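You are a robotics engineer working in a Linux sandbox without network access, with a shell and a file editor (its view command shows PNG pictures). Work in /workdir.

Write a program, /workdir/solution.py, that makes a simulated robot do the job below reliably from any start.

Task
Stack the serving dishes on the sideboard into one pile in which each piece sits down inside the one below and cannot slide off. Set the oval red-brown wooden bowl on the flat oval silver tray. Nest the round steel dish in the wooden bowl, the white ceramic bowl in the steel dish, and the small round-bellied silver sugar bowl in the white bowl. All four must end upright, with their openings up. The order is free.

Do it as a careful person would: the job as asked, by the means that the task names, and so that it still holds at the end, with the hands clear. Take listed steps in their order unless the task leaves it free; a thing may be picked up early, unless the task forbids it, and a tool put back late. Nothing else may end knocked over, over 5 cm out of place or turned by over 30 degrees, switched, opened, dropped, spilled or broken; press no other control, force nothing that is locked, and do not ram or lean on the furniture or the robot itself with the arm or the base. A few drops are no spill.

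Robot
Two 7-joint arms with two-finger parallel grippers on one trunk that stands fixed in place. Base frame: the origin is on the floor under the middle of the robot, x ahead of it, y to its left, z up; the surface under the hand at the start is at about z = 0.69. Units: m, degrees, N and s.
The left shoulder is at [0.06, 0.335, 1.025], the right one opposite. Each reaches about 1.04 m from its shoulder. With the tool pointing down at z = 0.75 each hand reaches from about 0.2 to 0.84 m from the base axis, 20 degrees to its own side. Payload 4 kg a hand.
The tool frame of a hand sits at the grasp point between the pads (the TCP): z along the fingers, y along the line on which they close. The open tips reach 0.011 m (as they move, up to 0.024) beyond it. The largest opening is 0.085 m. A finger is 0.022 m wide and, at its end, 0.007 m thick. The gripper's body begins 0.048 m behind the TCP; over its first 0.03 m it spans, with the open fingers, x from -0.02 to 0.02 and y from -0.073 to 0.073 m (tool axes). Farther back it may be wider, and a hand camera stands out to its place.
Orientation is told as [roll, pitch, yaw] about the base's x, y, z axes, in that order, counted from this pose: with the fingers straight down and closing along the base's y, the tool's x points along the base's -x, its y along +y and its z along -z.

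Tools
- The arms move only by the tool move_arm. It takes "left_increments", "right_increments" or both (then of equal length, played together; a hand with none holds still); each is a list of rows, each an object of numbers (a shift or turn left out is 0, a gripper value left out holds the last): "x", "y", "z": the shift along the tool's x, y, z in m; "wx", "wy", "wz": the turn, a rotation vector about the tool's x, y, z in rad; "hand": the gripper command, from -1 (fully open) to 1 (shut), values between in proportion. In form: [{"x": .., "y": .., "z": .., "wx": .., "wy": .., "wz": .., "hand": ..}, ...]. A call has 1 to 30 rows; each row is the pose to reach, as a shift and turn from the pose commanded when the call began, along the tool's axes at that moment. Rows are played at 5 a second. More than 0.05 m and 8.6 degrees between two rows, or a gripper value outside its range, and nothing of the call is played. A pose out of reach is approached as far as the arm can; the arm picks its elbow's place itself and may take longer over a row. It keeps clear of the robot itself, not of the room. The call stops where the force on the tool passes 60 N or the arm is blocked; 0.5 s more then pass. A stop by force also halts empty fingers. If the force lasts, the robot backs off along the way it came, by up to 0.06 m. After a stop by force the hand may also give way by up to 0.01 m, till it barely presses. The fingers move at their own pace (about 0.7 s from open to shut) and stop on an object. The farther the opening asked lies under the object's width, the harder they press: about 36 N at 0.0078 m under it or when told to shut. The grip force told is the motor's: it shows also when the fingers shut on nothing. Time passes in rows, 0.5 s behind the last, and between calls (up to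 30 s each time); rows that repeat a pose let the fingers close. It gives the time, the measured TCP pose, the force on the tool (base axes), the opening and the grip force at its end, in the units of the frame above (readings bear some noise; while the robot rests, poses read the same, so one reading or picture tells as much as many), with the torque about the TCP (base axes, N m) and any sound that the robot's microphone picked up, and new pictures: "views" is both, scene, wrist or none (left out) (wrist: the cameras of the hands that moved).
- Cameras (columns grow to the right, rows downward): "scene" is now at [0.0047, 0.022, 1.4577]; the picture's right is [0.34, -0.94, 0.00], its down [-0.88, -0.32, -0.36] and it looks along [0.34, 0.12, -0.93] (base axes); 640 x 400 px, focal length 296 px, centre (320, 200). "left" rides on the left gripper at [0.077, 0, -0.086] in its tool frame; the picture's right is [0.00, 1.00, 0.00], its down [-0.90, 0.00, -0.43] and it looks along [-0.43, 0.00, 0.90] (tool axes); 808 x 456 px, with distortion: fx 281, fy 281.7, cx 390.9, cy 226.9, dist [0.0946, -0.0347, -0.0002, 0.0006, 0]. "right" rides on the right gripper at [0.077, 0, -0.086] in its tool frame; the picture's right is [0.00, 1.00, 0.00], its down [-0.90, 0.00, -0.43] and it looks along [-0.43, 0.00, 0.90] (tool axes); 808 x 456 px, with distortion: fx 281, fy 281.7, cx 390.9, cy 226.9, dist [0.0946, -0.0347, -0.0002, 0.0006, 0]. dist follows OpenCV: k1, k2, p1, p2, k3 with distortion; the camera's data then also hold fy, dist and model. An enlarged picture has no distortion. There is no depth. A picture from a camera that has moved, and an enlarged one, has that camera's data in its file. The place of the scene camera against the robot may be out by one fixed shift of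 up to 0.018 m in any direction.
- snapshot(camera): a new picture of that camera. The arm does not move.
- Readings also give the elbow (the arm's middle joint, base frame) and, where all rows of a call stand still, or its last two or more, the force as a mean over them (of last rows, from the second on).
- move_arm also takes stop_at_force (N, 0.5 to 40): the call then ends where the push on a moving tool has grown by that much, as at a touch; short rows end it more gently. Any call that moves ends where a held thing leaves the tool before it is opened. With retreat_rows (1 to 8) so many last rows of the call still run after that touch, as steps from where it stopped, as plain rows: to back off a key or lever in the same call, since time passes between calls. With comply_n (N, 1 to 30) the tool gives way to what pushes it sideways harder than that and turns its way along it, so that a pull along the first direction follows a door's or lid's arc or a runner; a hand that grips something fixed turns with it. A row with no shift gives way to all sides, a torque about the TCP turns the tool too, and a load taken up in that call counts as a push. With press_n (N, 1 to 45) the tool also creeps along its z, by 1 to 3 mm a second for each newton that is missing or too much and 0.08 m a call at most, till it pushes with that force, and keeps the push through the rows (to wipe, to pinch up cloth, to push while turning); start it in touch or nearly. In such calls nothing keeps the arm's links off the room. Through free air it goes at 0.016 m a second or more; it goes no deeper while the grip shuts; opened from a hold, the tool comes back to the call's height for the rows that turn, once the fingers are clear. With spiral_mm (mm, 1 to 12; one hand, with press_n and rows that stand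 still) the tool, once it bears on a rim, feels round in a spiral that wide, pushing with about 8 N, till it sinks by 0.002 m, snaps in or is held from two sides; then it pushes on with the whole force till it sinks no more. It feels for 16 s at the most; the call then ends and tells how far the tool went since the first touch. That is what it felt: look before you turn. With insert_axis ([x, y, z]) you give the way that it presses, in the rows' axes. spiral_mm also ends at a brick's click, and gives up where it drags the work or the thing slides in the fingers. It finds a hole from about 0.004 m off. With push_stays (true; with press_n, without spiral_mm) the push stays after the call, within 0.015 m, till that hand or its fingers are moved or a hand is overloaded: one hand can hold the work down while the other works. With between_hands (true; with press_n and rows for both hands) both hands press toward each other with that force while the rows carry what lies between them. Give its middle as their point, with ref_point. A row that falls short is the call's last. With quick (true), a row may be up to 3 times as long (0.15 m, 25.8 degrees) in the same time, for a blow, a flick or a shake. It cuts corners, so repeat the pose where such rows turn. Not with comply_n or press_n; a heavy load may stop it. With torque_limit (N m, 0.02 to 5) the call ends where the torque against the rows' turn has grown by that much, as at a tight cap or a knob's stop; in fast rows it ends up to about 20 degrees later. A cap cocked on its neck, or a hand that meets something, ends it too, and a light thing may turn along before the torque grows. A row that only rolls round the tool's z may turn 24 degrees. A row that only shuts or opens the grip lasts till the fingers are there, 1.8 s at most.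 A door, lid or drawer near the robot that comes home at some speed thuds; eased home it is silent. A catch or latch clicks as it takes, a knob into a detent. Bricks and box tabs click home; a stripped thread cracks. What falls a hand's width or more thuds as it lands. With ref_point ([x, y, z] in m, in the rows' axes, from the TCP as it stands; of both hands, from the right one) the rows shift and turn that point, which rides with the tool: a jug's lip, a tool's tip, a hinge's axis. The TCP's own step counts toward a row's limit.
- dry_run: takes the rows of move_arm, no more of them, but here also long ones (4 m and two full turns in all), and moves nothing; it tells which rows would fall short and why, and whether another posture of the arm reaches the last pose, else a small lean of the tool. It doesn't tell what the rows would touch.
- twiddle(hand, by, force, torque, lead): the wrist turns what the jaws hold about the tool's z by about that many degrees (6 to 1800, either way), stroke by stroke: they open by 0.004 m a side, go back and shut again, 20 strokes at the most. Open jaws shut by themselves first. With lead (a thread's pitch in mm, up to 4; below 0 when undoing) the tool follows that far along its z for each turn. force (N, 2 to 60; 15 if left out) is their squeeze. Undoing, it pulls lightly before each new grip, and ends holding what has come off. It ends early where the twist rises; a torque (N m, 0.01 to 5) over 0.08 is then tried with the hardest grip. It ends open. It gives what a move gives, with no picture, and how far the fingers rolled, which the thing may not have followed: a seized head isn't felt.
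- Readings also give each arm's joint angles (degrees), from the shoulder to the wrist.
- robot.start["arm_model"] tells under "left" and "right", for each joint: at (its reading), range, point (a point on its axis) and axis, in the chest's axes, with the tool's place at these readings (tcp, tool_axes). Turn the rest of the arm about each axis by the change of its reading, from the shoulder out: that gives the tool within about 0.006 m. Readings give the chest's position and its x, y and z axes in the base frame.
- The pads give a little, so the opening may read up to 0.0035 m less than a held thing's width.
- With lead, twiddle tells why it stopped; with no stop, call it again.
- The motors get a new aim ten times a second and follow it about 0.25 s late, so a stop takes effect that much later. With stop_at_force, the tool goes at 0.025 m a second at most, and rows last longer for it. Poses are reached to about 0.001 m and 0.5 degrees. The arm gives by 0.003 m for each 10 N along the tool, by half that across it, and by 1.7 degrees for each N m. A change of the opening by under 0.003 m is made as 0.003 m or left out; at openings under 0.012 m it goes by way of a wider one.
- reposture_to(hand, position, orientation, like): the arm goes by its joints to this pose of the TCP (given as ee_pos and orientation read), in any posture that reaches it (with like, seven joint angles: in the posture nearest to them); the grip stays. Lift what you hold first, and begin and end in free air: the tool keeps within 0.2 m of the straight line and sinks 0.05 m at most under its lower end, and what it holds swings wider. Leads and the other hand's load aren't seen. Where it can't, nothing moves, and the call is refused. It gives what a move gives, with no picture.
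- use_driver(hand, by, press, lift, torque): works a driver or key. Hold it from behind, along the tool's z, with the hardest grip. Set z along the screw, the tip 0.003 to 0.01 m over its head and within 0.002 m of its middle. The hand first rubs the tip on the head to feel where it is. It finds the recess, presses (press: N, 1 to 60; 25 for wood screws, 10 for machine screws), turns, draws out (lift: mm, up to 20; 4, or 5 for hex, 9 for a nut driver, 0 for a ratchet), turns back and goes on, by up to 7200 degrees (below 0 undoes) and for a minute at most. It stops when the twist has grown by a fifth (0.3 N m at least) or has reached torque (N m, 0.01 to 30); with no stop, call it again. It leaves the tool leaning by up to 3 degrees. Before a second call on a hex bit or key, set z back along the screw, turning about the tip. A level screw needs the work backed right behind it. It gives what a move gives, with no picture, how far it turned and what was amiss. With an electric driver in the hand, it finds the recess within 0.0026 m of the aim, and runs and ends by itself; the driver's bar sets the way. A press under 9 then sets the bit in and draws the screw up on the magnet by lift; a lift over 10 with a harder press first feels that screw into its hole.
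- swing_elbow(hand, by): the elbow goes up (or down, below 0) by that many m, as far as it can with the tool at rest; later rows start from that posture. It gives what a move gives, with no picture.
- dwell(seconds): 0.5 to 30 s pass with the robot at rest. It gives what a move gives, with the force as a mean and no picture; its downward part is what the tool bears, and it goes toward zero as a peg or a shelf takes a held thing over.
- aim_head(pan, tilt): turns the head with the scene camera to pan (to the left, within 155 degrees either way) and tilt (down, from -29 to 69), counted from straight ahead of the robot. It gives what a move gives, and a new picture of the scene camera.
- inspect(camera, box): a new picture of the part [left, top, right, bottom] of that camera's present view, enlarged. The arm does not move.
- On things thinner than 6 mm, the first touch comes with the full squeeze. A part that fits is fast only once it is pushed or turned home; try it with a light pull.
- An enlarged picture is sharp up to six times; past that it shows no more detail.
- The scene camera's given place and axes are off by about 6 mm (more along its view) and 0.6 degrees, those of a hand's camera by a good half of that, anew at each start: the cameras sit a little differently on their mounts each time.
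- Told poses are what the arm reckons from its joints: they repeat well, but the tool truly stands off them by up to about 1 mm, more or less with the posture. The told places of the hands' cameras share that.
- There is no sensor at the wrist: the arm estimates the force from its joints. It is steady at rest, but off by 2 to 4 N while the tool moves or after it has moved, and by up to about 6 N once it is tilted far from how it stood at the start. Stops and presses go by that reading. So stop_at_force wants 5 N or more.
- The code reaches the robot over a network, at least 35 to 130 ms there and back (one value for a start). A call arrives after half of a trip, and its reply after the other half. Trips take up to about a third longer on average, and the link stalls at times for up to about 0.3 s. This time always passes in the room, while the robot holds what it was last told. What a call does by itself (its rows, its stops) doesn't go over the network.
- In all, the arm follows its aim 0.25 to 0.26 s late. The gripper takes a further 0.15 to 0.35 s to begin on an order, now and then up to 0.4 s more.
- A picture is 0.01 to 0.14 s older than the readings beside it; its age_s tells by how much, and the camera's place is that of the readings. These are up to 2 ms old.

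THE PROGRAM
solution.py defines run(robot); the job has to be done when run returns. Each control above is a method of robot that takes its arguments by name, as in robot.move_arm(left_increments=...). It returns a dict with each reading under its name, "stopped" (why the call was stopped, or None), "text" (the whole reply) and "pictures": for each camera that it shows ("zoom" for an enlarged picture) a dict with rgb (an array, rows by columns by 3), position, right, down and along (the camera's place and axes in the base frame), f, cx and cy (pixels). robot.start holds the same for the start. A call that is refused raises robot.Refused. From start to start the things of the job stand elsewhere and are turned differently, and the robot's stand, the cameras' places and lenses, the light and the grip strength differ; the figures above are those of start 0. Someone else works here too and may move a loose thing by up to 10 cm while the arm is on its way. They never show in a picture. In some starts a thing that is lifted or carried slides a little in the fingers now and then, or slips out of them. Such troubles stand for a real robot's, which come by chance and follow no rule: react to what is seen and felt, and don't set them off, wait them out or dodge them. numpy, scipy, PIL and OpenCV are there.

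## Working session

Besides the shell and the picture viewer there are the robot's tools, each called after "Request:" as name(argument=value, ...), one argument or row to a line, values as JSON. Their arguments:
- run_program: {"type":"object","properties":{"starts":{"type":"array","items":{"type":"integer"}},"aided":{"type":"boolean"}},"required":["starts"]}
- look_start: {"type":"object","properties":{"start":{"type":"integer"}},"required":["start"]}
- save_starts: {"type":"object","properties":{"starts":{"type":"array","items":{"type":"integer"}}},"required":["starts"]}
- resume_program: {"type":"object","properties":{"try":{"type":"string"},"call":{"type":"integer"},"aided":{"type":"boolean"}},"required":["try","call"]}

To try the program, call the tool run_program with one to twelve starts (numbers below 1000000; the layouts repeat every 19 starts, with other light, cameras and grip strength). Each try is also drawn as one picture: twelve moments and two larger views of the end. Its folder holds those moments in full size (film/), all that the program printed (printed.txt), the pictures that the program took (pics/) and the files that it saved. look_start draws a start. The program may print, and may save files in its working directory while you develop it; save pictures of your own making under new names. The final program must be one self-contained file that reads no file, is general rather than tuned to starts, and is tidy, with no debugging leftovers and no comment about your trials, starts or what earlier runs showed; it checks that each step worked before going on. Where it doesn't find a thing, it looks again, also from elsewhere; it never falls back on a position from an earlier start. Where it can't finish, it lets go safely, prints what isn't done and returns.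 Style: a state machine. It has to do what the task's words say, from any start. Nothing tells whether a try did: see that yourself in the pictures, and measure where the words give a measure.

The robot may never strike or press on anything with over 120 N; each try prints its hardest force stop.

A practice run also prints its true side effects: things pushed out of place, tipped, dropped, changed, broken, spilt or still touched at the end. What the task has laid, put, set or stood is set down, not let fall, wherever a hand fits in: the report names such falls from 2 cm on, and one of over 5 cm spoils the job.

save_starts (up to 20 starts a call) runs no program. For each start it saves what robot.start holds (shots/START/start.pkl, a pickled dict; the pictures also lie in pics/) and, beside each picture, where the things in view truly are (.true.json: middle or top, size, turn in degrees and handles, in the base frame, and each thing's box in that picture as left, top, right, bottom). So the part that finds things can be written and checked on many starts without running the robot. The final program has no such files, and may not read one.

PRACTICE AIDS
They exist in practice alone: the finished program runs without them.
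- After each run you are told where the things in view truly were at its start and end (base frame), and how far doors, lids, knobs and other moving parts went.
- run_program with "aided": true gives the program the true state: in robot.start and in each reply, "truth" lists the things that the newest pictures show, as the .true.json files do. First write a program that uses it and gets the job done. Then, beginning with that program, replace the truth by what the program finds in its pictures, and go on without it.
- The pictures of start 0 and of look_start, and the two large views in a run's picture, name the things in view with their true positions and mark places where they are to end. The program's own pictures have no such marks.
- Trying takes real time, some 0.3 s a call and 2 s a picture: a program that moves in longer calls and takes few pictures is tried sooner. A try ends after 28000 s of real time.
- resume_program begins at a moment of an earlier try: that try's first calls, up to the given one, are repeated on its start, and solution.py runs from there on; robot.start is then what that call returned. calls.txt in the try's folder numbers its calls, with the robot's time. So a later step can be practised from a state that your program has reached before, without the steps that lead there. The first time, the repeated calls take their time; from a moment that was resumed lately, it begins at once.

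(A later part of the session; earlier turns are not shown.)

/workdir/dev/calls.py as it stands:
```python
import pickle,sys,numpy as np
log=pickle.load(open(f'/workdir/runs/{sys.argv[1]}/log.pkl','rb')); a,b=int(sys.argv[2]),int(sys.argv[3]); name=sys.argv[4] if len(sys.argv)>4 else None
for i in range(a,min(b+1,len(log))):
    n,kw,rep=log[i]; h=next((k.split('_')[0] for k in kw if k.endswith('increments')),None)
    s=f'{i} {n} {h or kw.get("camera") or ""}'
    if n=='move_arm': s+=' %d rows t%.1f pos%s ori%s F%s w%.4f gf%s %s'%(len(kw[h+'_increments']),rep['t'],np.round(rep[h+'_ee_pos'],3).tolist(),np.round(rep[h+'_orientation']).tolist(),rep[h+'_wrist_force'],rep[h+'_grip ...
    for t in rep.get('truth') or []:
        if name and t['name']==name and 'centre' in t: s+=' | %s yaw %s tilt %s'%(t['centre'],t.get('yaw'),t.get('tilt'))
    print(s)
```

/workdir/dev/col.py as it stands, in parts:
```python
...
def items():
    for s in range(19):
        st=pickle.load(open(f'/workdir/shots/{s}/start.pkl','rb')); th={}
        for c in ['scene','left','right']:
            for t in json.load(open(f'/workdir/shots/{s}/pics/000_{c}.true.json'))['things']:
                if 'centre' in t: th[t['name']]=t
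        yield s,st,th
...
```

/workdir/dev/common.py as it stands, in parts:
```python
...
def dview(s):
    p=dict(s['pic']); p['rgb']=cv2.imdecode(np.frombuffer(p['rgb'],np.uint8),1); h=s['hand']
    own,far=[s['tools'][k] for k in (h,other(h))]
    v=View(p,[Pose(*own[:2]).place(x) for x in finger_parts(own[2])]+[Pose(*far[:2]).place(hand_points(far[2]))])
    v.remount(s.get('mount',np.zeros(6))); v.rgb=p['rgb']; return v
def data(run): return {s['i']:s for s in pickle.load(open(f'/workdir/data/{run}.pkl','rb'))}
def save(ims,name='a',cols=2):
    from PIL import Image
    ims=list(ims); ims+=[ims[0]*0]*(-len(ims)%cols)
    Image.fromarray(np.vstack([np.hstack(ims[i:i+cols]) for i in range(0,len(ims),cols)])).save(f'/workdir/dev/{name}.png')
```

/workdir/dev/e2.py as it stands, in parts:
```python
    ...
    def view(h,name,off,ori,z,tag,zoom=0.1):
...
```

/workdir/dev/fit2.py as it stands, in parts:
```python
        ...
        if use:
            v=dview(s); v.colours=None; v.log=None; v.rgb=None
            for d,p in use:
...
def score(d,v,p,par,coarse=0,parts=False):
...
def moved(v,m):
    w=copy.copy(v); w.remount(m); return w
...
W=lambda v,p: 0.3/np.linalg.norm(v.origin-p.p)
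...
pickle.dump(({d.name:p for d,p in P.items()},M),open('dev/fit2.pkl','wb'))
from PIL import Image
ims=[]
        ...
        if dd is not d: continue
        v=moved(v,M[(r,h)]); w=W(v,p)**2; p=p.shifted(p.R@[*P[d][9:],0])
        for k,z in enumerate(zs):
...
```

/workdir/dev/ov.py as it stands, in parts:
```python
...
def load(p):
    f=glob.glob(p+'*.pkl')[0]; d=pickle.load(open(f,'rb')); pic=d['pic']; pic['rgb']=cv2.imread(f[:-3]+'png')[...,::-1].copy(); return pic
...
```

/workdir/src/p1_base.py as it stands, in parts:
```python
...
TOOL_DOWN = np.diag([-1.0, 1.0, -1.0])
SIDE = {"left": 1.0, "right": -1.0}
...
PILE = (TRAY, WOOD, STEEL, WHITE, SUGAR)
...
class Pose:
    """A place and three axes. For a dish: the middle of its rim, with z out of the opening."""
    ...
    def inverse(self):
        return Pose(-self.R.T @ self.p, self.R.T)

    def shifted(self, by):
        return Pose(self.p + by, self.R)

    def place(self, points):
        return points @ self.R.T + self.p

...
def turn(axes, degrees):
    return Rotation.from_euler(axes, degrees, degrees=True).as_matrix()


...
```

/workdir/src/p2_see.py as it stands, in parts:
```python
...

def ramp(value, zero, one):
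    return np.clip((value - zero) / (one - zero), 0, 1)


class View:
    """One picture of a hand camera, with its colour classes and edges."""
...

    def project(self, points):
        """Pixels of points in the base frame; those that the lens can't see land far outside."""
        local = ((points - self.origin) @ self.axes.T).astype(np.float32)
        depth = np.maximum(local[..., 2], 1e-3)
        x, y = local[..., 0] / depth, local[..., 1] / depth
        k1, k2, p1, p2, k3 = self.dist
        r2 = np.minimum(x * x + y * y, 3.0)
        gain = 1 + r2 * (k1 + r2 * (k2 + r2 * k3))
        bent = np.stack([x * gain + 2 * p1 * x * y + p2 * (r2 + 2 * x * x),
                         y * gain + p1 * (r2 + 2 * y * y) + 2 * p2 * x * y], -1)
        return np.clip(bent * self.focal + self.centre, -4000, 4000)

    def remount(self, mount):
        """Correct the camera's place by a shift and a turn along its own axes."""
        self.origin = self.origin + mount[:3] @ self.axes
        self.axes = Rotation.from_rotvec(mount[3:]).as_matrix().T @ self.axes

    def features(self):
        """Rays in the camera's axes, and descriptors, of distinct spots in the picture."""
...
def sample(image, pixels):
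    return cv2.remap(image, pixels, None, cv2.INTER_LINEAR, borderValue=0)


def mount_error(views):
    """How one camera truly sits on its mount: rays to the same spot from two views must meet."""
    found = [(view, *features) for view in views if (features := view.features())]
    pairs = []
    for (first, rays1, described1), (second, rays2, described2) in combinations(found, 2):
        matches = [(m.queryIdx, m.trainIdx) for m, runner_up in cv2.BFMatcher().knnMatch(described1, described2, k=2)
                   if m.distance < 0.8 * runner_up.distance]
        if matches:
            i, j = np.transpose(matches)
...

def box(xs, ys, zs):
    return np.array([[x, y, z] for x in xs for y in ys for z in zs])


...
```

```bash
cd /workdir && cat > dev/fit3.py <<'E'
exec(open('/workdir/dev/common.py').read())
P,M=pickle.load(open('dev/fit2.pkl','rb'))
ims=[]
for (run,h) in [('009_start37','right'),('009_start30','right'),('009_start26','right'),('008_start19','left')]:
    S=[s for s in data(run).values() if s['hand']==h][:5]; vs=[dview(s) for s in S]
    im=np.clip((np.mean([v.log for v in vs],0)-2.6)*130,0,255).astype(np.uint8); v=vs[0]; v.remount(M[(run,h)])
    tool=Pose(*S[0]['tools'][h][:2]); w=S[0]['tools'][h][2]
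    k=4; x0,y0=200,240
    im=cv2.resize(im[y0:440,x0:600],None,fx=k,fy=k,interpolation=cv2.INTER_CUBIC)
    for s in (1,-1):
        for p in v.project(tool.place(box((-.011,.011),(s*w/2,s*(w/2+.007)),(0.011,-0.0265)))):
            q=(p-(x0,y0)+0.5)*k-0.5; cv2.circle(im,(int(q[0]),int(q[1])),2,(0,255,0),-1)
    ims.append(im)
save(ims[:2],'a',1); save(ims[2:],'b',1)
E
python3 dev/fit3.py
```

```text
(no output)
```

View /workdir/dev/a.png

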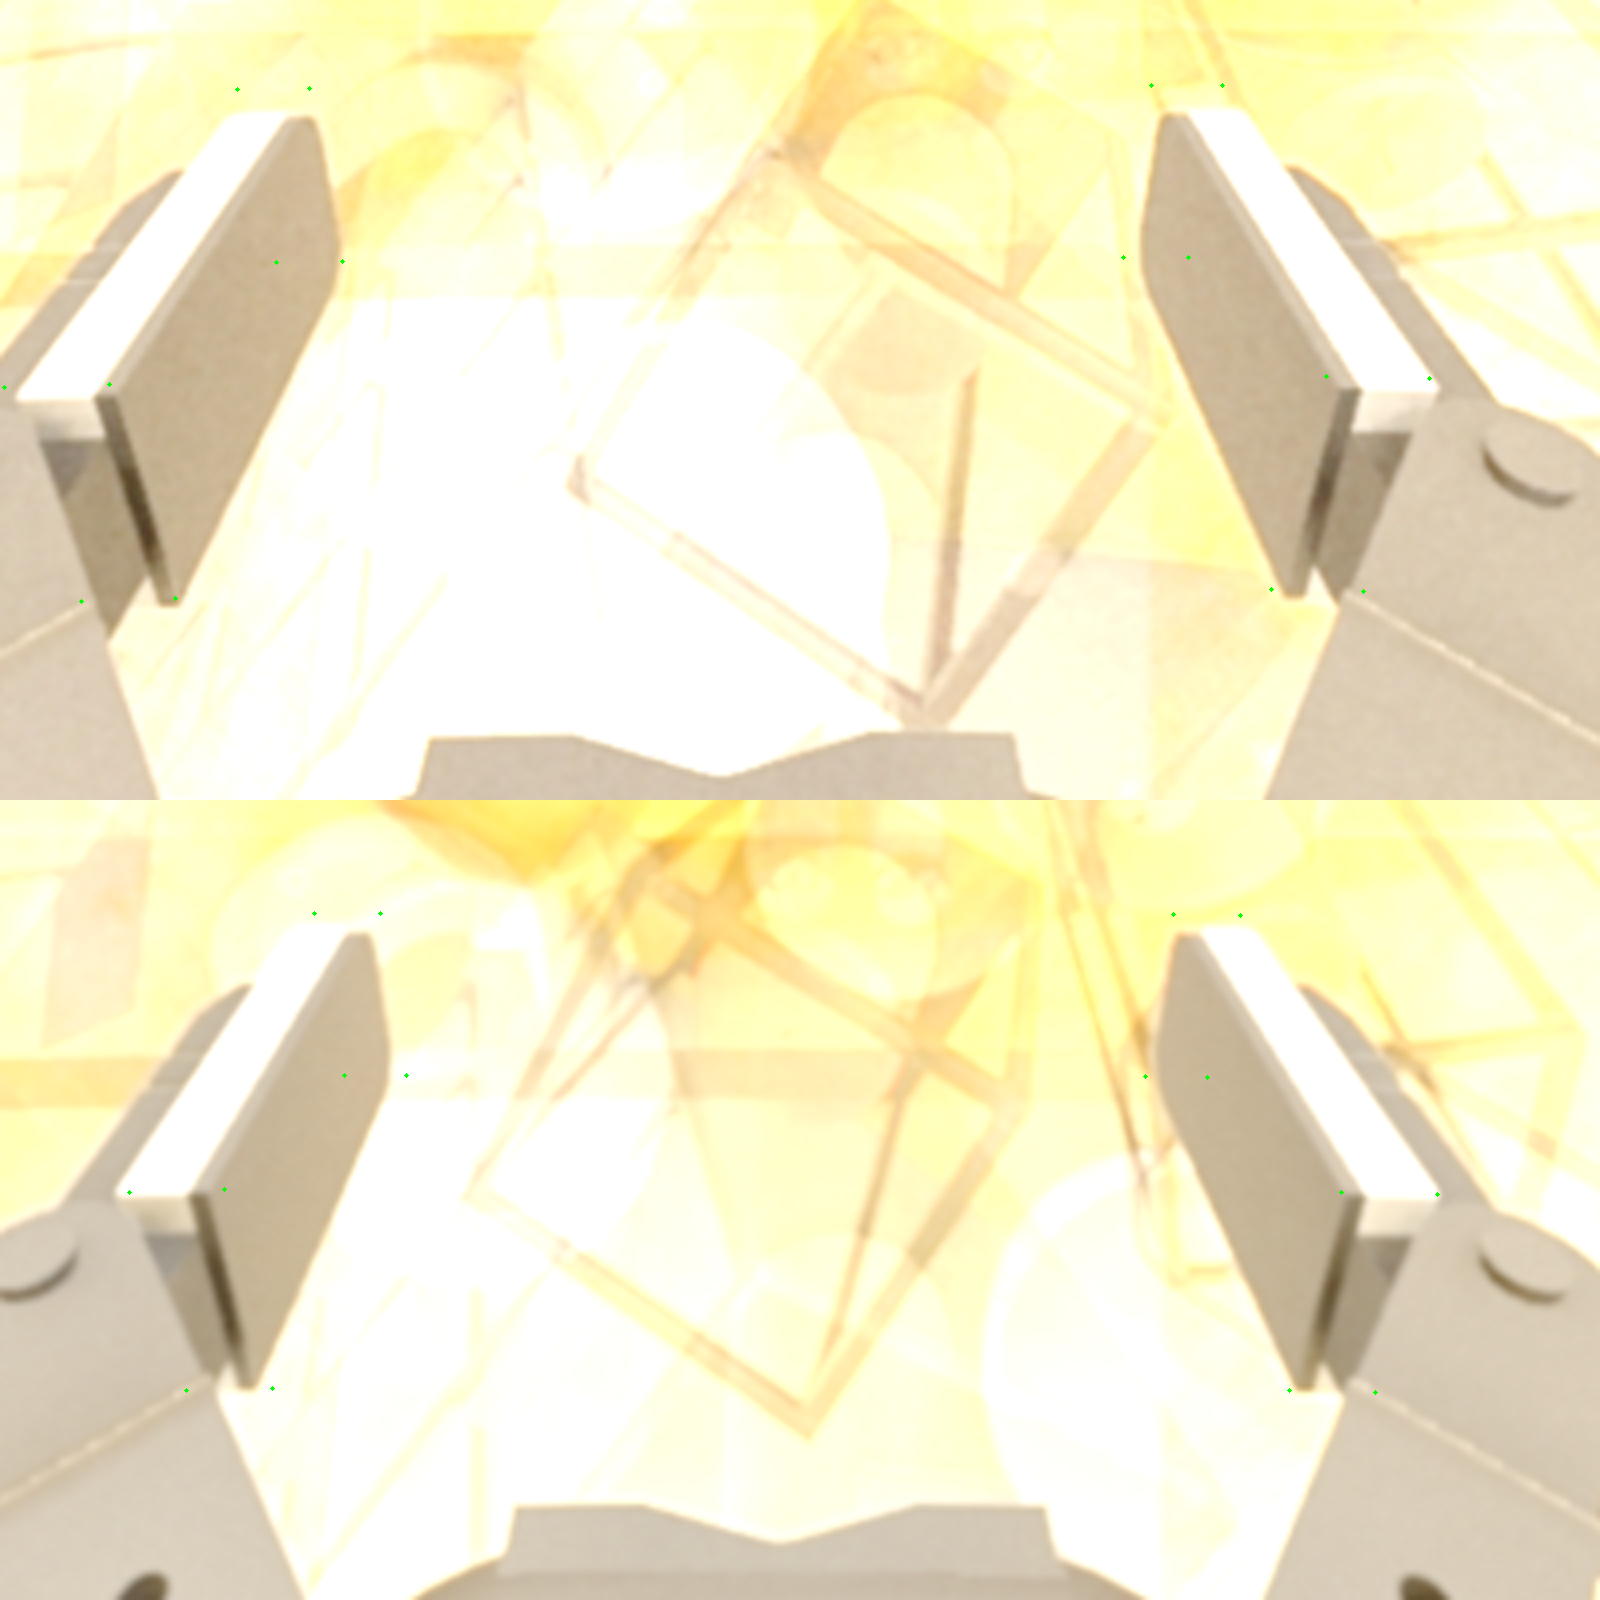

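```bash
cd /workdir && python3 - <<'E'
p='src/p2_see.py'; s=open(p).read()
old=s[s.index('    def project(self'):s.index('    def remount')]
new='''    def local(self, points):
        return (points - self.origin) @ self.axes.T

    def lens(self, local):
        """Pixels of points in the camera's axes; those that it can't see land far outside."""
        local = local.astype(np.float32)
        depth = np.maximum(local[..., 2], 1e-3)
        x, y = local[..., 0] / depth, local[..., 1] / depth
        k1, k2, p1, p2, k3 = self.dist
        r2 = np.minimum(x * x + y * y, 3.0)
        gain = 1 + r2 * (k1 + r2 * (k2 + r2 * k3))
        bent = np.stack([x * gain + 2 * p1 * x * y + p2 * (r2 + 2 * x * x),
                         y * gain + p1 * (r2 + 2 * y * y) + 2 * p2 * x * y], -1)
        return np.clip(bent * self.focal + self.centre, -4000, 4000)

    def project(self, points):
        return self.lens(self.local(points))

'''
s=s.replace(old,new)
old=s[s.index('def mount_error'):s.index('def box(')]
new='''def along_edge(field, pixels, ahead):
    """Near 1 where an edge of the picture runs from each pixel toward the one ahead of it."""
    dx, dy = np.moveaxis(ahead - pixels, -1, 0)
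    value = sample(field, pixels)
    return (value[..., 0] * (dy * dy - dx * dx) - value[..., 1] * 2 * dx * dy) / (dx * dx + dy * dy + 1e-9)


def climb(merit, rounds, count):
    """The best six numbers near zero, by cross-entropy search; merit(tries, coarse) rates many at once."""
    rng = np.random.default_rng(0)
    mean, root = np.zeros(6), np.eye(6)
    for done in range(rounds):
        tries = mean + rng.standard_normal((count, 6)) @ root.T
        best = tries[np.argsort(-merit(tries, done < rounds // 3))[:count // 12]]
        root = np.linalg.cholesky((best - mean).T @ (best - mean) / len(best) + 1e-5 * np.eye(6))
        mean = best.mean(0)
    return mean


def mount_from_scene(views):
    """A camera's error on its mount and the doubt that is left: rays to the same spot from two views must meet."""
    doubt = np.array([0.0025] * 3 + [0.005] * 3)
    found = [(view, *features) for view in views if (features := view.features())]
    pairs = []
    for (first, rays1, described1), (second, rays2, described2) in combinations(found, 2):
        matches = [(m.queryIdx, m.trainIdx) for m, runner_up in cv2.BFMatcher().knnMatch(described1, described2, k=2)
                   if m.distance < 0.8 * runner_up.distance]
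        if matches:
            i, j = np.transpose(matches)
            pairs.append((first, second, rays1[i], rays2[j]))

    def misses(mount):
        R = Rotation.from_rotvec(mount[3:]).as_matrix()
        parts = [[]]
        for first, second, rays1, rays2 in pairs:
            base = second.origin - first.origin + mount[:3] @ (second.axes - first.axes)
            rays1, rays2 = rays1 @ R.T @ first.axes, rays2 @ R.T @ second.axes
            normal1, normal2 = np.cross(base, rays1), np.cross(base, rays2)
            parts.append((normal1 * rays2).sum(1) / np.sqrt((normal1 ** 2 + normal2 ** 2).sum(1)) * first.focal[0])
        return np.concatenate(parts)

    miss = misses(np.zeros(6))
    slope = np.stack([misses(step) - miss for step in np.diag(doubt)], 1)
    x = np.zeros(6)
    for tolerance in np.geomspace(3, 0.6, 25):
        weight = np.exp(-0.5 * ((miss + slope @ x) / tolerance) ** 2) / (3 * tolerance ** 2)
        covariance = np.linalg.inv(slope.T @ (slope * weight[:, None]) + np.eye(6))
        x = -covariance @ slope.T @ (weight * miss)
    return x * doubt, doubt[:, None] * np.linalg.cholesky(covariance)


def mount_error(views, tool):
    """Sharpen that with the edges of the open hand, which stand still in the views; tool belongs to the last."""
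    mount, doubt = mount_from_scene(views)
    ends = np.concatenate([HAND_EDGES, HAND_EDGES * (1, -1, 1)])
    points = views[-1].local(tool.place(np.linspace(ends[:, 0], ends[:, 1], 8)))
    fields = np.mean([view.edges for view in views], 0)

    def merit(tries, coarse):
        mounts = mount + 3 * tries @ doubt.T
        seen = (points - mounts[:, None, None, :3]) @ Rotation.from_rotvec(mounts[:, 3:]).as_matrix()[:, None]
        pixels = views[-1].lens(seen)
        on_edge = along_edge(fields[int(coarse)], *(part.reshape(len(tries), -1, 2) for part in (pixels[:, :-1], pixels[:, 1:])))
        return on_edge.mean(1) - 0.01 * (tries ** 2).sum(1)

    return mount + 3 * doubt @ climb(merit, 15, 1500)


'''
s=s.replace(old,new)
s=s.replace('''def ramp(value''','''HAND_EDGES = np.zeros((0, 2, 3))


def ramp(value''')
open(p,'w').write(s)
E
cat > dev/fit4.py <<'E'
exec(open('/workdir/dev/common.py').read())
P,M=pickle.load(open('dev/fit2.pkl','rb'))
cams={}
for run in ['008_start19','009_start37','009_start30','009_start26']:
    for h in SIDE:
        S=[s for s in data(run).values() if s['hand']==h][:5]; vs=[dview({**s,'mount':np.zeros(6)}) for s in S]
        m,dbt=mount_from_scene(vs); tool=Pose(*S[-1]['tools'][h][:2])
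        import copy
        w=copy.copy(vs[-1]); w.remount(S[0]['mount']); w.remount(M[(run,h)])
        true=np.r_[vs[-1].local(w.origin),Rotation.from_matrix(vs[-1].axes@w.axes.T).as_rotvec()]
        cams[run,h]=dict(vs=vs,m=m,doubt=dbt,tool=tool,true=true,w=w)
        print(run,h,'sift',np.round(m*1e3,1),'sd',np.round(np.linalg.norm(dbt,axis=1)*1e3,1),'true',np.round(true*1e3,1))
c=cams['009_start37','right']; w=c['w']
def back(q,axis,val):
    px=(np.array(q)+.5)/4-.5+(200,240); r=np.r_[cv2.undistortPoints(((px-w.centre)/w.focal)[None,None],np.eye(3),np.array(w.dist))[0,0],1]@w.axes
    T=c['tool'].inverse(); o=T.place(w.origin); r=T.R@r
    return o+r*(val-o[axis])/r[axis]
segs=[((1188,118),(1358,388),0,.011),((1148,295),(1284,592),0,-.011),((1159,130),(1142,225),1,.043),((1362,391),(1430,391),0,.011),((1335,612),(1268,795),0,.0135),((1245,118),(1435,385),0,.011),
((735,773),(865,735),0,.012),((875,733),(1010,735),0,.012),((1014,738),(1022,788),0,.012),((1356,432),(1410,431),0,.007)]
E0=np.array([[back(a,ax,v),back(b,ax,v)] for a,b,ax,v in segs]); print(np.round(E0*1e3,1))
for c in cams.values():
    for v in c['vs']: v.colours=None
pickle.dump((cams,E0),open('/tmp/cams.pkl','wb'))
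E
python3 dev/fit4.py
```

```text
008_start19 left sift [-1.   2.5 -1.5 -7.3 -0.   0.7] sd [0.4 0.5 1.2 0.8 0.6 2.1] true [-0.6  2.  -3.  -8.5 -1.3  3.3]
008_start19 right sift [ 2.4  0.5  1.8  3.3 -3.5  0.4] sd [0.4 0.7 1.4 0.7 0.6 1.9] true [ 1.4 -0.4  0.9  3.2 -0.1 -4.1]
009_start37 left sift [ 1.8 -0.2 -0.9  3.1  1.1  1.3] sd [0.3 0.8 1.8 1.1 0.9 2.2] true [ 1.2  1.8 -5.2  3.3  1.7  0.7]
009_start37 right sift [ 1.1  3.8 -0.1 -2.   7.   2.4] sd [0.5 0.7 1.7 0.9 1.  2.5] true [ 2.3  3.6  1.2 -1.6  6.3  2.2]
009_start30 left sift [ 0.8  2.7 -0.4 -4.3  1.3 -1.9] sd [0.4 0.7 1.7 0.7 0.6 2. ] true [ 1.3  2.   0.6 -4.5 -0.3 -0.7]
009_start30 right sift [-1.   1.1 -1.6  4.5  0.7  1. ] sd [0.5 0.6 1.4 0.8 0.8 2. ] true [-0.9  0.2 -5.7  2.6  2.2 -1.3]
009_start26 left sift [ 0.3  1.2  1.  -0.8 -4.2 -3.7] sd [0.6 0.8 1.9 1.1 1.1 2.9] true [ 3.   1.2  1.  -1.2 -8.6 -6.4]
009_start26 right sift [ 0.2 -0.3  1.   3.4  0.7  5.8] sd [0.6 0.7 1.6 1.3 1.2 2.4] true [ 1.  -3.1 -1.5 -1.5 -0.7  5.8]
[[[ 11.   43.6   4.2]
  [ 11.   43.6 -28.2]]

 [[-11.   42.9   4.5]
  [-11.   43.  -27.2]]

 [[  6.4  43.    8.9]
  [ -5.7  43.    9.1]]

 [[ 11.   43.8 -28.4]
  [ 11.   48.4 -28.3]]

 [[ 13.5  33.3 -45.7]
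  [ 13.5  26.1 -54.5]]

 [[ 11.   48.9   4.3]
  [ 11.   49.  -27.8]]

 [[ 12.    1.2 -52.9]
  [ 12.    7.7 -51.2]]

 [[ 12.    8.2 -51.1]
  [ 12.   15.  -51.2]]

 [[ 12.   15.1 -51.3]
  [ 12.   15.  -53.5]]

 [[  7.   44.3 -28.2]
  [  7.   48.  -28.1]]]
```

```bash
cd /workdir && cat > dev/fit5.py <<'E'
exec(open('/workdir/dev/common.py').read())
import copy
cams,E0=pickle.load(open('/tmp/cams.pkl','rb'))
HAND_EDGES=E0.copy()
cur={}
def mount_from_scene(views): return cur['m'],cur['doubt']
for c in cams.values(): c['field']=np.mean([v.edges[0] for v in c['vs']],0)
def segscore(c,seg):
    ends=np.array([seg,seg*(1,-1,1)]); px=c['w'].project(c['tool'].place(np.linspace(ends[:,0],ends[:,1],10)))
    return along_edge(c['field'],px[:-1],px[1:]).mean()
for it in range(3):
    for k,c in cams.items():
        cur=c; m=mount_error(c['vs'],c['tool']); c['fit']=m; c['w']=copy.copy(c['vs'][-1]); c['w'].remount(m)
        if it in(0,2): print(k,np.round(m*1e3,1),'minus true',np.round((m-c['true'])*1e3,1),np.round([segscore(c,s) for s in HAND_EDGES],1))
    cam=np.array([0.077,0,-0.086])
    for i,seg in enumerate(HAND_EDGES):
        n=np.cross(seg[1]-seg[0],seg[0]-cam); n/=np.linalg.norm(n)
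        g=np.arange(-6,7)*0.00006
        sc=[(np.mean([segscore(c,seg+np.outer([a,b],n)) for c in cams.values()]),a,b) for a in g for b in g]
        _,a,b=max(sc); HAND_EDGES[i]=seg+np.outer([a,b],n)
d=np.array([c['fit']-c['true'] for c in cams.values()]); print(np.round(d.mean(0)*1e3,1),np.round(d.std(0)*1e3,1)); print('mean mount',np.round(np.mean([c['fit'] for c in cams.values()],0)*1e3,1))
print(np.round(HAND_EDGES*1e3,1).reshape(-1,6).tolist())
pickle.dump((HAND_EDGES,{k:c['fit'] for k,c in cams.items()}),open('/tmp/edges.pkl','wb'))
E
time python3 dev/fit5.py
```

```text
('008_start19', 'left') [-0.1  2.5 -2.8 -7.9 -1.5  1.8] minus true [ 0.5  0.5  0.1  0.6 -0.2 -1.5] [0.8 0.6 0.4 0.6 0.7 0.7 0.9 0.9 0.5 0.6]
('008_start19', 'right') [ 2.8  2.2  0.7  4.8 -3.9  0.9] minus true [ 1.3  2.6 -0.2  1.6 -3.9  5. ] [0.9 0.7 0.6 0.7 0.7 0.7 0.8 0.8 0.6 0.6]
('009_start37', 'left') [ 1.   1.9 -5.3  3.8  2.2  0.7] minus true [-0.1  0.1 -0.1  0.6  0.5 -0.1] [0.7 0.7 0.4 0.6 0.7 0.7 0.9 0.8 0.6 0.6]
('009_start37', 'right') [ 1.9  3.2  0.5 -3.3  5.8  1.5] minus true [-0.4 -0.3 -0.7 -1.7 -0.6 -0.7] [0.8 0.5 0.4 0.6 0.6 0.8 0.8 0.8 0.5 0.7]
('009_start30', 'left') [ 1.4  3.8 -0.3 -3.2  0.2 -0.5] minus true [ 0.1  1.8 -0.9  1.3  0.5  0.2] [0.8 0.7 0.5 0.6 0.7 0.7 0.9 0.9 0.5 0.7]
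('009_start30', 'right') [-2.1  1.9 -5.   4.3  2.3  0.5] minus true [-1.2  1.7  0.7  1.8  0.   1.8] [0.8 0.7 0.5 0.6 0.7 0.7 0.8 0.8 0.6 0.6]
('009_start26', 'left') [ 0.9  3.   3.2  2.5 -4.9 -5.4] minus true [-2.1  1.8  2.2  3.7  3.8  1. ] [0.9 0.8 0.5 0.7 0.7 0.7 0.9 0.9 0.3 0.7]
('009_start26', 'right') [-0.2 -2.2 -1.6 -0.6  1.4  6.6] minus true [-1.2  0.9 -0.1  0.9  2.   0.8] [0.9 0.7 0.5 0.7 0.7 0.8 0.8 0.8 0.5 0.6]
('008_start19', 'left') [-0.1  2.5 -2.8 -7.8 -1.5  1.5] minus true [ 0.6  0.6  0.2  0.7 -0.3 -1.8] [0.9 0.7 0.7 0.6 0.7 0.8 0.9 0.9 0.8 0.6]
('008_start19', 'right') [ 2.7  2.3  0.7  5.  -3.8  1.1] minus true [ 1.3  2.7 -0.2  1.8 -3.8  5.2] [0.9 0.7 0.8 0.7 0.7 0.8 0.8 0.8 0.7 0.6]
('009_start37', 'left') [ 1.   2.  -5.2  4.5  2.4  0.3] minus true [-0.2  0.2 -0.   1.2  0.7 -0.4] [0.9 0.7 0.7 0.7 0.7 0.7 0.9 0.8 0.8 0.6]
('009_start37', 'right') [ 1.9  3.3  0.5 -2.8  6.   1.4] minus true [-0.5 -0.3 -0.7 -1.2 -0.3 -0.8] [0.9 0.8 0.8 0.7 0.6 0.8 0.8 0.8 0.8 0.7]
('009_start30', 'left') [ 1.4  3.9 -0.2 -2.8  0.4 -0.8] minus true [ 0.1  1.9 -0.8  1.7  0.7 -0.1] [0.9 0.8 0.7 0.7 0.7 0.8 0.9 0.9 0.9 0.7]
('009_start30', 'right') [-2.1  2.  -4.9  4.7  2.1  0.3] minus true [-1.2  1.7  0.8  2.1 -0.1  1.7] [0.9 0.8 0.8 0.7 0.7 0.8 0.8 0.9 0.8 0.6]
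('009_start26', 'left') [ 0.9  3.1  3.2  3.  -4.7 -5.2] minus true [-2.1  1.9  2.2  4.1  3.9  1.2] [0.9 0.8 0.7 0.7 0.7 0.7 0.9 0.9 0.7 0.7]
('009_start26', 'right') [-0.3 -2.1 -1.5  0.3  1.3  6.2] minus true [-1.3  1.1 -0.1  1.8  2.   0.4] [0.9 0.8 0.8 0.7 0.7 0.8 0.8 0.8 0.7 0.6]
[-0.4  1.2  0.2  1.5  0.4  0.7] [1.  1.  0.9 1.4 2.1 2. ]
mean mount [ 0.7  2.1 -1.3  0.5  0.3  0.6]
[[11.1, 43.7, 4.2, 11.1, 43.7, -28.2], [-11.1, 42.7, 4.5, -11.2, 42.6, -27.2], [6.4, 42.5, 9.1, -5.7, 42.6, 9.3], [11.1, 43.8, -28.3, 11.0, 48.4, -28.3], [13.5, 33.4, -45.8, 13.5, 26.0, -54.4], [11.0, 48.9, 4.3, 11.0, 49.0, -27.8], [12.0, 1.2, -52.9, 12.0, 7.7, -51.2], [12.0, 8.2, -51.2, 12.0, 15.0, -51.2], [11.9, 14.8, -51.3, 11.9, 14.8, -53.5], [7.0, 44.3, -28.3, 7.0, 48.0, -28.1]]
real	0m6.372s
user	0m6.409s
sys	0m0.353s
```

```bash
cd /workdir && python3 - <<'E'
s=open('dev/fit2.py').read()
head=s[:s.index('for it in range(3):')].replace("v=dview(s); v.colours","v=dview({**s,'mount':np.zeros(6)}); v.colours")
open('dev/fit6.py','w').write(head+'''
cams,E0=pickle.load(open('/tmp/cams.pkl','rb')); E1,_=pickle.load(open('/tmp/edges.pkl','rb'))
def mount_from_scene(views): return cur['m'],cur['doubt']
P0,_=pickle.load(open('dev/fit2.pkl','rb')); P={d:P0[d.name] for d in PILE}
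for d in PILE: P[d][9:]=0; P[d][3]=d.wall
down=np.array([-.9,0,-.43]); along=np.array([-.43,0,.9])
for dz in (-1,0,1):
  for dy in (-1.5,-1,-.5,0,.5):
    HAND_EDGES=E1+(dy*down+dz*along)*1e-3
    for k,cur in cams.items(): M[k]=mount_error(cur['vs'],cur['tool'])
    sc=[W(v,p)*score(d,moved(v,M[r,h]),p,P[d]) for d,v,p,r,h in samples]
    print(dy,dz,'%.3f'%np.mean(sc),np.round(np.mean(list(M.values()),0)*1e3,1),[round(np.mean([x for x,s in zip(sc,samples) if s[3:]==k]),2) for k in M],flush=True)
''')
E
time python3 dev/fit6.py
cat > dev/fit7.py <<'E'
exec(open('/workdir/dev/common.py').read())
HAND_EDGES,_=pickle.load(open('/tmp/edges.pkl','rb'))
def mount_from_scene(views): return np.zeros(6),np.diag([.0025]*3+[.005]*3)/2
ms=[]
for f in sorted(glob.glob('shots/*/start.pkl')):
    st=pickle.load(open(f,'rb'))
    for h in SIDE:
        tool=Pose(np.array(st[h+'_ee_pos']),turn('xyz',st[h+'_orientation'])@TOOL_DOWN); v=View(st['pictures'][h],[])
        ms.append(mount_error([v],tool))
ms=np.array(ms)*1e3; print(len(ms),np.round(np.median(ms,0),1),np.round(ms.mean(0),1),np.round(ms.std(0),1),np.round(abs(ms).max(0),1))
E
python3 dev/fit7.py
```

```text
238
-1.5 -1 0.495 [ 0.7  0.4 -2.2 -2.   0.3  0.5] [np.float64(0.39), np.float64(0.52), np.float64(0.45), np.float64(0.51), np.float64(0.53), np.float64(0.54), np.float64(0.41), np.float64(0.58)]
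-1 -1 0.499 [ 0.7  1.  -2.2 -1.3  0.3  0.5] [np.float64(0.39), np.float64(0.51), np.float64(0.47), np.float64(0.52), np.float64(0.51), np.float64(0.53), np.float64(0.41), np.float64(0.58)]
-0.5 -1 0.500 [ 0.7  1.6 -2.2 -0.6  0.3  0.5] [np.float64(0.39), np.float64(0.5), np.float64(0.49), np.float64(0.54), np.float64(0.49), np.float64(0.51), np.float64(0.41), np.float64(0.58)]
0 -1 0.495 [ 0.7  2.1 -2.3  0.1  0.3  0.6] [np.float64(0.38), np.float64(0.49), np.float64(0.49), np.float64(0.53), np.float64(0.48), np.float64(0.5), np.float64(0.41), np.float64(0.57)]
0.5 -1 0.486 [ 0.7  2.7 -2.3  0.9  0.3  0.6] [np.float64(0.38), np.float64(0.47), np.float64(0.47), np.float64(0.53), np.float64(0.48), np.float64(0.49), np.float64(0.41), np.float64(0.56)]
-1.5 0 0.503 [ 0.7  0.5 -1.2 -1.6  0.3  0.5] [np.float64(0.39), np.float64(0.52), np.float64(0.47), np.float64(0.52), np.float64(0.52), np.float64(0.52), np.float64(0.41), np.float64(0.6)]
-1 0 0.508 [ 0.7  1.  -1.2 -0.9  0.3  0.5] [np.float64(0.39), np.float64(0.52), np.float64(0.47), np.float64(0.55), np.float64(0.52), np.float64(0.51), np.float64(0.41), np.float64(0.6)]
-0.5 0 0.506 [ 0.7  1.6 -1.2 -0.2  0.3  0.5] [np.float64(0.39), np.float64(0.51), np.float64(0.48), np.float64(0.56), np.float64(0.5), np.float64(0.49), np.float64(0.41), np.float64(0.59)]
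0 0 0.502 [ 0.7  2.1 -1.3  0.5  0.3  0.6] [np.float64(0.38), np.float64(0.5), np.float64(0.48), np.float64(0.56), np.float64(0.48), np.float64(0.48), np.float64(0.41), np.float64(0.58)]
0.5 0 0.497 [ 0.7  2.7 -1.3  1.2  0.3  0.6] [np.float64(0.38), np.float64(0.48), np.float64(0.48), np.float64(0.56), np.float64(0.49), np.float64(0.48), np.float64(0.41), np.float64(0.56)]
-1.5 1 0.494 [ 0.7  0.5 -0.2 -1.3  0.3  0.4] [np.float64(0.39), np.float64(0.54), np.float64(0.46), np.float64(0.5), np.float64(0.52), np.float64(0.51), np.float64(0.4), np.float64(0.59)]
-1 1 0.498 [ 0.7  1.1 -0.2 -0.6  0.3  0.4] [np.float64(0.38), np.float64(0.54), np.float64(0.46), np.float64(0.52), np.float64(0.51), np.float64(0.5), np.float64(0.4), np.float64(0.6)]
-0.5 1 0.496 [ 0.7  1.6 -0.3  0.2  0.3  0.5] [np.float64(0.38), np.float64(0.52), np.float64(0.45), np.float64(0.53), np.float64(0.5), np.float64(0.49), np.float64(0.4), np.float64(0.6)]
0 1 0.492 [ 0.7  2.2 -0.3  0.9  0.3  0.6] [np.float64(0.38), np.float64(0.5), np.float64(0.45), np.float64(0.54), np.float64(0.49), np.float64(0.48), np.float64(0.41), np.float64(0.59)]
0.5 1 0.493 [ 0.7  2.7 -0.3  1.6  0.2  0.6] [np.float64(0.38), np.float64(0.49), np.float64(0.46), np.float64(0.56), np.float64(0.48), np.float64(0.47), np.float64(0.41), np.float64(0.57)]
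38 [-0.2  0.6 -0.5  0.3  0.4  0.4] [ 0.2  0.3 -0.9  0.8  0.5  0.3] [2.1 2.2 4.4 3.3 3.4 3. ] [ 4.9  5.3  9.1  8.5 11.   8.1]
real	0m31.674s
user	0m31.186s
sys	0m1.614s
```

```bash
cd /workdir && python3 - <<'E'
s=open('dev/fit6.py').read()
head=s[:s.index('for dz in')]
tail=open('dev/fit2.py').read(); tail=tail[tail.index('from PIL import Image'):].replace("; p=p.shifted(p.R@[*P[d][9:],0])","")
open('dev/fit8.py','w').write(head+'''
HAND_EDGES=E1+(-.6*down+.3*along)*1e-3; print(np.round(HAND_EDGES*1e3,1).reshape(-1,6).tolist())
for name in ('none','sift','true','hand'):
    for k,cur in cams.items(): M[k]={'none':np.zeros(6),'sift':cur['m'],'true':cur['true']}[name] if name!='hand' else mount_error(cur['vs'],cur['tool'])
    sc=[W(v,p)*score(d,moved(v,M[r,h]),p,P[d]) for d,v,p,r,h in samples]
    print(name,'%.3f'%np.mean(sc),[round(float(np.mean([x for x,s in zip(sc,samples) if s[3:]==k])),2) for k in M],flush=True)
for d in PILE:
    S=[(moved(v,M[(r,h)]),p) for dd,v,p,r,h in samples if dd is d]
    for k,nm in ((9,'dx'),(10,'dy'),(2,'dz'),(0,'a'),(1,'b'),(3,'wall'),(4,'p1'),(5,'p2'),(6,'p3'),(7,'p4')):
        if nm=='b' and not d.oval: continue
        g=np.arange(-4,5)*(0.001 if nm in('wall','p3','p4','dz') else 0.0005); sc=[]
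        for x in g:
            par=P[d].copy(); par[k]+=x
            sc.append(np.mean([W(v,p)*(score(d,v,p,par,parts=True)[0][2] if nm=='wall' else score(d,v,p,par)) for v,p in S]))
        print(d.name,nm,'%.1f'%(P[d][k]*1e3),np.round(np.array(sc)*100).astype(int))
'''+tail)
E
python3 dev/fit8.py
```

```text
238
[[11.5, 43.7, 4.8, 11.5, 43.7, -27.6], [-10.7, 42.7, 5.1, -10.7, 42.6, -26.7], [6.8, 42.5, 9.6, -5.3, 42.6, 9.8], [11.5, 43.8, -27.7, 11.4, 48.4, -27.8], [13.9, 33.4, -45.2, 13.9, 26.0, -53.9], [11.4, 48.9, 4.8, 11.4, 49.0, -27.2], [12.4, 1.2, -52.4, 12.4, 7.7, -50.7], [12.4, 8.2, -50.7, 12.4, 15.0, -50.7], [12.3, 14.8, -50.8, 12.4, 14.8, -53.0], [7.4, 44.3, -27.8, 7.4, 48.0, -27.5]]
none 0.362 [0.24, 0.5, 0.31, 0.31, 0.38, 0.41, 0.37, 0.46]
sift 0.468 [0.37, 0.55, 0.35, 0.53, 0.52, 0.48, 0.41, 0.51]
true 0.539 [0.4, 0.56, 0.49, 0.59, 0.53, 0.59, 0.42, 0.62]
hand 0.506 [0.39, 0.52, 0.47, 0.56, 0.51, 0.49, 0.41, 0.6]
silver tray dx 0.0 [40 40 41 41 41 41 41 40 40]
silver tray dy 0.0 [36 38 39 41 41 41 41 40 38]
silver tray dz -1.0 [39 40 40 41 41 41 41 40 39]
silver tray a 0.1 [40 40 41 41 41 41 41 41 40]
silver tray b 0.3 [37 39 40 41 41 41 40 39 38]
silver tray wall 5.0 [30 27 22 19 16 15 14 13 10]
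silver tray p1 -1.0 [41 41 41 41 41 41 41 41 40]
silver tray p2 -0.9 [41 41 41 41 41 41 41 41 40]
silver tray p3 -1.3 [41 41 41 41 41 41 40 39 37]
silver tray p4 -4.0 [41 41 41 41 41 41 41 41 41]
wooden bowl dx 0.0 [47 48 48 49 49 49 48 47 46]
wooden bowl dy 0.0 [48 49 49 48 49 50 49 46 43]
wooden bowl dz -0.2 [47 49 49 48 49 49 45 41 39]
wooden bowl a -1.0 [47 48 48 49 49 49 49 48 47]
wooden bowl b -0.4 [46 47 47 48 49 50 50 49 47]
wooden bowl wall 5.0 [33 32 29 29 29 28 26 23 21]
wooden bowl p1 -2.1 [49 49 49 49 49 49 49 49 49]
wooden bowl p2 -2.7 [48 48 48 48 49 49 49 48 47]
wooden bowl p3 -10.4 [49 49 49 49 49 49 49 49 49]
wooden bowl p4 -15.0 [49 49 49 49 49 49 49 49 48]
steel dish dx 0.0 [49 52 55 59 61 62 60 57 54]
steel dish dy 0.0 [57 60 62 62 61 59 55 51 49]
steel dish dz 0.3 [51 53 55 60 61 59 51 45 41]
steel dish a 0.1 [50 52 56 60 61 59 55 49 44]
steel dish wall 3.0 [38 46 41 36 31 27 25 24 24]
steel dish p1 -3.2 [61 61 61 61 61 61 61 61 61]
steel dish p2 -4.1 [61 61 61 61 61 61 61 61 60]
steel dish p3 -6.8 [61 61 61 61 61 61 60 57 56]
steel dish p4 -13.8 [61 61 61 61 61 61 61 61 61]
white bowl dx 0.0 [46 48 48 50 51 52 52 51 49]
white bowl dy 0.0 [43 46 48 51 51 50 48 45 44]
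white bowl dz 0.1 [40 42 45 49 51 49 45 40 36]
white bowl a -0.1 [39 43 46 50 51 49 47 45 41]
white bowl wall 4.0 [36 34 30 25 21 18 16 14 13]
white bowl p1 -1.5 [51 51 51 51 51 51 51 51 51]
white bowl p2 -2.1 [51 51 51 51 51 51 51 51 50]
white bowl p3 -4.9 [51 51 51 51 51 51 50 47 46]
white bowl p4 -11.2 [50 50 51 51 51 51 51 50 48]
sugar bowl dx 0.0 [37 38 39 41 43 46 48 50 49]
sugar bowl dy 0.0 [42 43 43 44 43 42 41 40 38]
sugar bowl dz -0.7 [42 44 44 45 43 41 39 35 32]
sugar bowl a 0.2 [43 45 45 45 43 42 40 38 36]
sugar bowl wall 4.0 [31 34 34 30 29 28 24 21 18]
sugar bowl p1 -1.8 [43 43 43 43 43 43 43 43 43]
sugar bowl p2 6.2 [43 43 43 43 43 43 42 41 40]
sugar bowl p3 8.1 [44 44 44 44 43 42 40 37 34]
sugar bowl p4 0.6 [43 43 43 43 43 43 43 42 42]
```

View /workdir/dev/a.png

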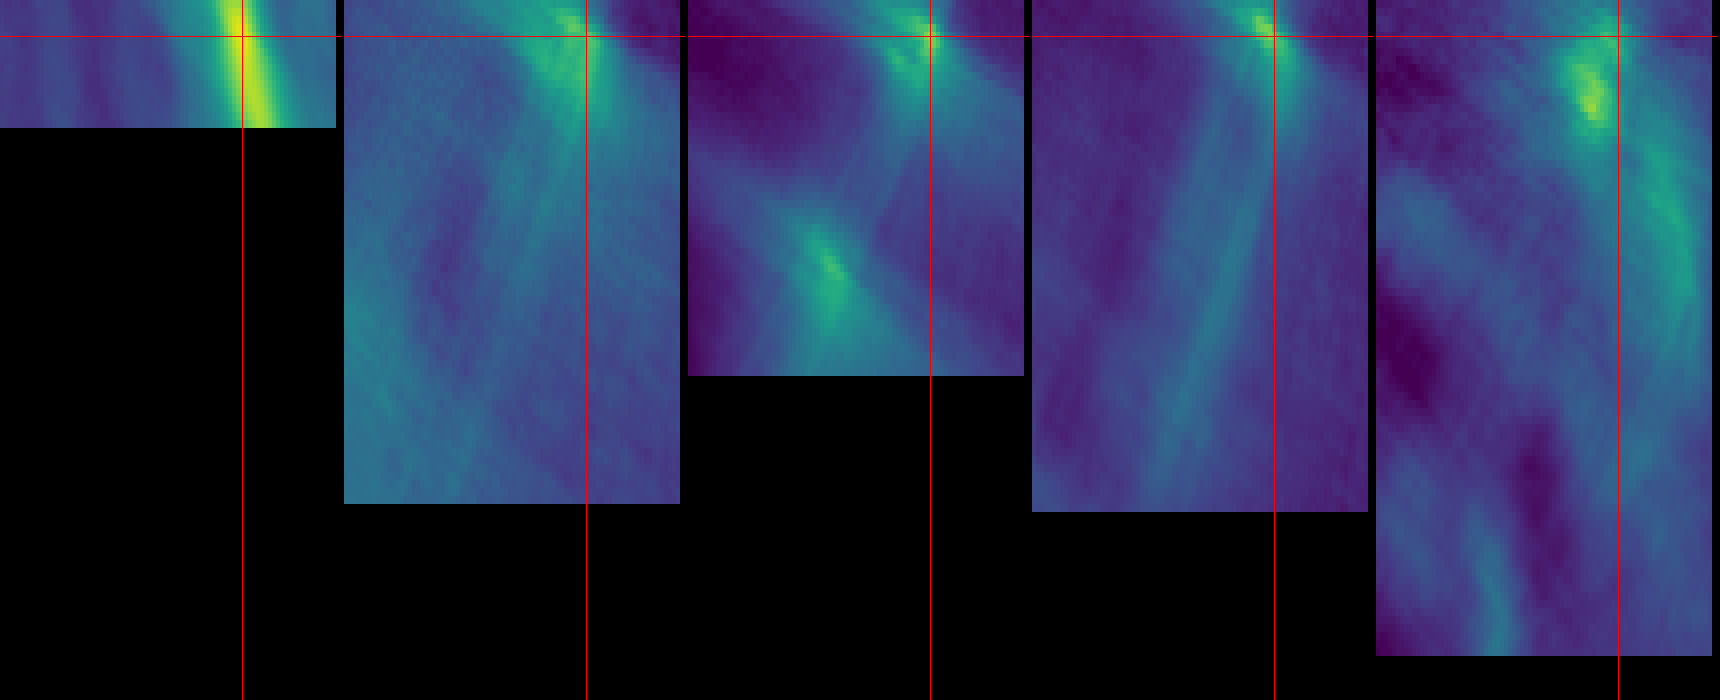

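```bash
cd /workdir && grep -n -B8 "slipped" /tmp/37.txt | cut -c1-200 | tail -9; grep -A12 "sugar bowl->" /tmp/30.txt | cut -c1-260 | head -16; grep "moved" /tmp/30.txt; python3 dev/calls.py 009_start37 39 50 | grep move_arm;  python3 dev/calls.py 009_start37 343 349 | grep move_arm
```

```text
169-552 1024s CARRY   HELD q1.50/1.6 e[-1 3 -1] t7/8 (1.44 1.49 1.50 1.50) | steel q1.30/0.8 e[-1 2 0] t0/1
170-553 1031s LOWER   w 0.0048 F [0.1, -4.0, 3.9]
171-562 1045s SURVEY  sugar q1.13/3.0 e[3 -1 -1] t0/0 | sugar q1.14/3.0 e[3 -1 -1] t0/0 | white q1.48/3.1 e[0 -1 -1] t0/2 | woode q0.87/1.9 e[1 -0 -3] t0/0 y1 | woode q0.88/1.9 e[1 -0 -3] t0/0 y1 | tr
172-564 1055s CHOOSE  left sugar bowl->white bowl yaw 204->207
173-569 1064s REACH   sugar q1.25/1.0 e[3 1 -1] t0/0 | sugar q1.23/0.9 e[2 1 -1] t0/0
174-571 1068s GRIP    w 0.0737 F [-0.7, 0.8, -1.6]
175-      !! call 574 stopped in row 10 (left hand): the held thing left the tool; the commanded pose is now the measured one
176-574 1076s CARRY   HELD q1.40/0.8 e[2 -1 -2] t17/0 (1.34 1.38 1.36 1.40) | white q1.34/1.1 e[-0 6 -1] t0/2
177:The sugar bowl slipped out.
128 264s CHOOSE  left sugar bowl->white bowl yaw 124->130
133 274s REACH   sugar q1.04/1.0 e[-1 1 -1] t0/0 | sugar q1.15/0.9 e[-3 3 -1] t0/0
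135 277s GRIP    w 0.0732 F [0.4, 2.2, -2.2]
138 282s CARRY   HELD q1.62/0.7 e[-0 3 -0] t4/1 (1.54 1.62 1.62 1.12) | white q1.43/0.9 e[0 -8 1] t0/3
140 282s CARRY   HELD q1.07/0.7 e[-2 3 2] t3/3 (0.99 1.04 1.07 0.84) | white q1.16/1.4 e[1 -1 1] t0/3
      !! call 141 stopped in row 27 (left hand): the force on the tool changed by as much as was asked; the commanded pose now l
141 289s LOWER   w 0.0732 F [0.6, 1.9, -0.5]
149 298s SURVEY  sugar q0.73/3.3 e[0 -1 2] t0/2 | sugar q0.65/3.5 e[15 -20 2] t0/2 | white q1.17/3.2 e[1 -0 1] t0/2 | woode q0.91/2.1 e[1 -0 0] t0/0 y1 | tray q0.54/2.0 e[13 -4 1] t0/0 y-10 | silve FALSE q1.00/1.1 @0.60,-0.69
Not found: sugar bowl
171 351s SWEEP   sugar q0.79/4.3 e[-0 -0 2] t0/2 | sugar q0.62/4.8 e[17 -16 2] t0/2 | sugar q0.62/4.2 e[25 15 2] t0/2 | white q1.25/4.8 e[0 -0 1] t0/2 | woode q0.92/4.3 e[2 -0 -3] t0/0 y0 | woode q0.93/4.2 e[2 0 0] t0/0 y-1 | tray q0.60/3.9 e[15 -13 1] t0/0 y-
Not found: sugar bowl
193 412s SWEEP   sugar q0.79/4.2 e[-0 -0 2] t0/2 | sugar q0.60/4.8 e[19 -16 2] t0/2 | sugar q0.62/4.2 e[25 14 2] t0/2 | white q1.28/4.8 e[0 0 1] t0/2 | woode q0.91/4.2 e[2 -0 -3] t0/0 y0 | tray q0.62/3.8 e[13 -13 1] t0/0 y-7 | tray q0.57/3.7 e[11 -6 1] t0/0 y-
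215 474s SWEEP   sugar q0.80/4.3 e[-0 -0 2] t0/2 | sugar q0.61/4.8 e[19 -15 2] t0/2 | sugar q0.62/4.2 e[26 14 2] t0/2 | white q1.29/4.9 e[0 -0 1] t0/2 | woode q0.92/4.2 e[2 -1 -3] t0/0 y0 | tray q0.56/3.9 e[15 -7 1] t0/0 y-8 | tray q0.57/3.8 e[13 -7 1] t0/0 y-
      ** moved wooden bowl [0.371, -0.197, 0.719] -> [0.392, -0.175, 0.719] yaw 0.0 0.0 tilt 0 call 28
39 move_arm right 11 rows t105.4 pos[0.273, 0.294, 0.78] ori[20.0, -1.0, -95.0] F[-0.9, 0.1, -1.4] w0.0048 gf32.6 
42 move_arm right 13 rows t109.0 pos[0.273, 0.294, 0.781] ori[20.0, -0.0, -95.0] F[-0.7, -0.8, -2.2] w0.0048 gf32.8 
43 move_arm right 2 rows t110.0 pos[0.273, 0.294, 0.781] ori[20.0, -0.0, -95.0] F[-0.6, -0.5, -2.3] w0.0048 gf33.3 
46 move_arm right 12 rows t113.5 pos[0.273, 0.294, 0.781] ori[20.0, -0.0, -95.0] F[-0.8, -0.6, -2.2] w0.0048 gf32.9 
47 move_arm right 2 rows t114.5 pos[0.273, 0.294, 0.781] ori[20.0, -0.0, -95.0] F[-0.8, -0.6, -2.1] w0.0048 gf32.9 
50 move_arm right 8 rows t118.6 pos[0.27, 0.294, 0.768] ori[18.0, 1.0, -97.0] F[1.5, 1.3, -1.1] w0.0048 gf32.7 
345 move_arm right 2 rows t696.7 pos[0.27, 0.275, 0.79] ori[18.0, -1.0, -96.0] F[0.2, 0.1, -1.0] w0.0048 gf32.7 
348 move_arm right 2 rows t698.4 pos[0.27, 0.275, 0.789] ori[18.0, -1.0, -96.0] F[0.2, 0.3, -0.4] w0.0048 gf33.0 
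```

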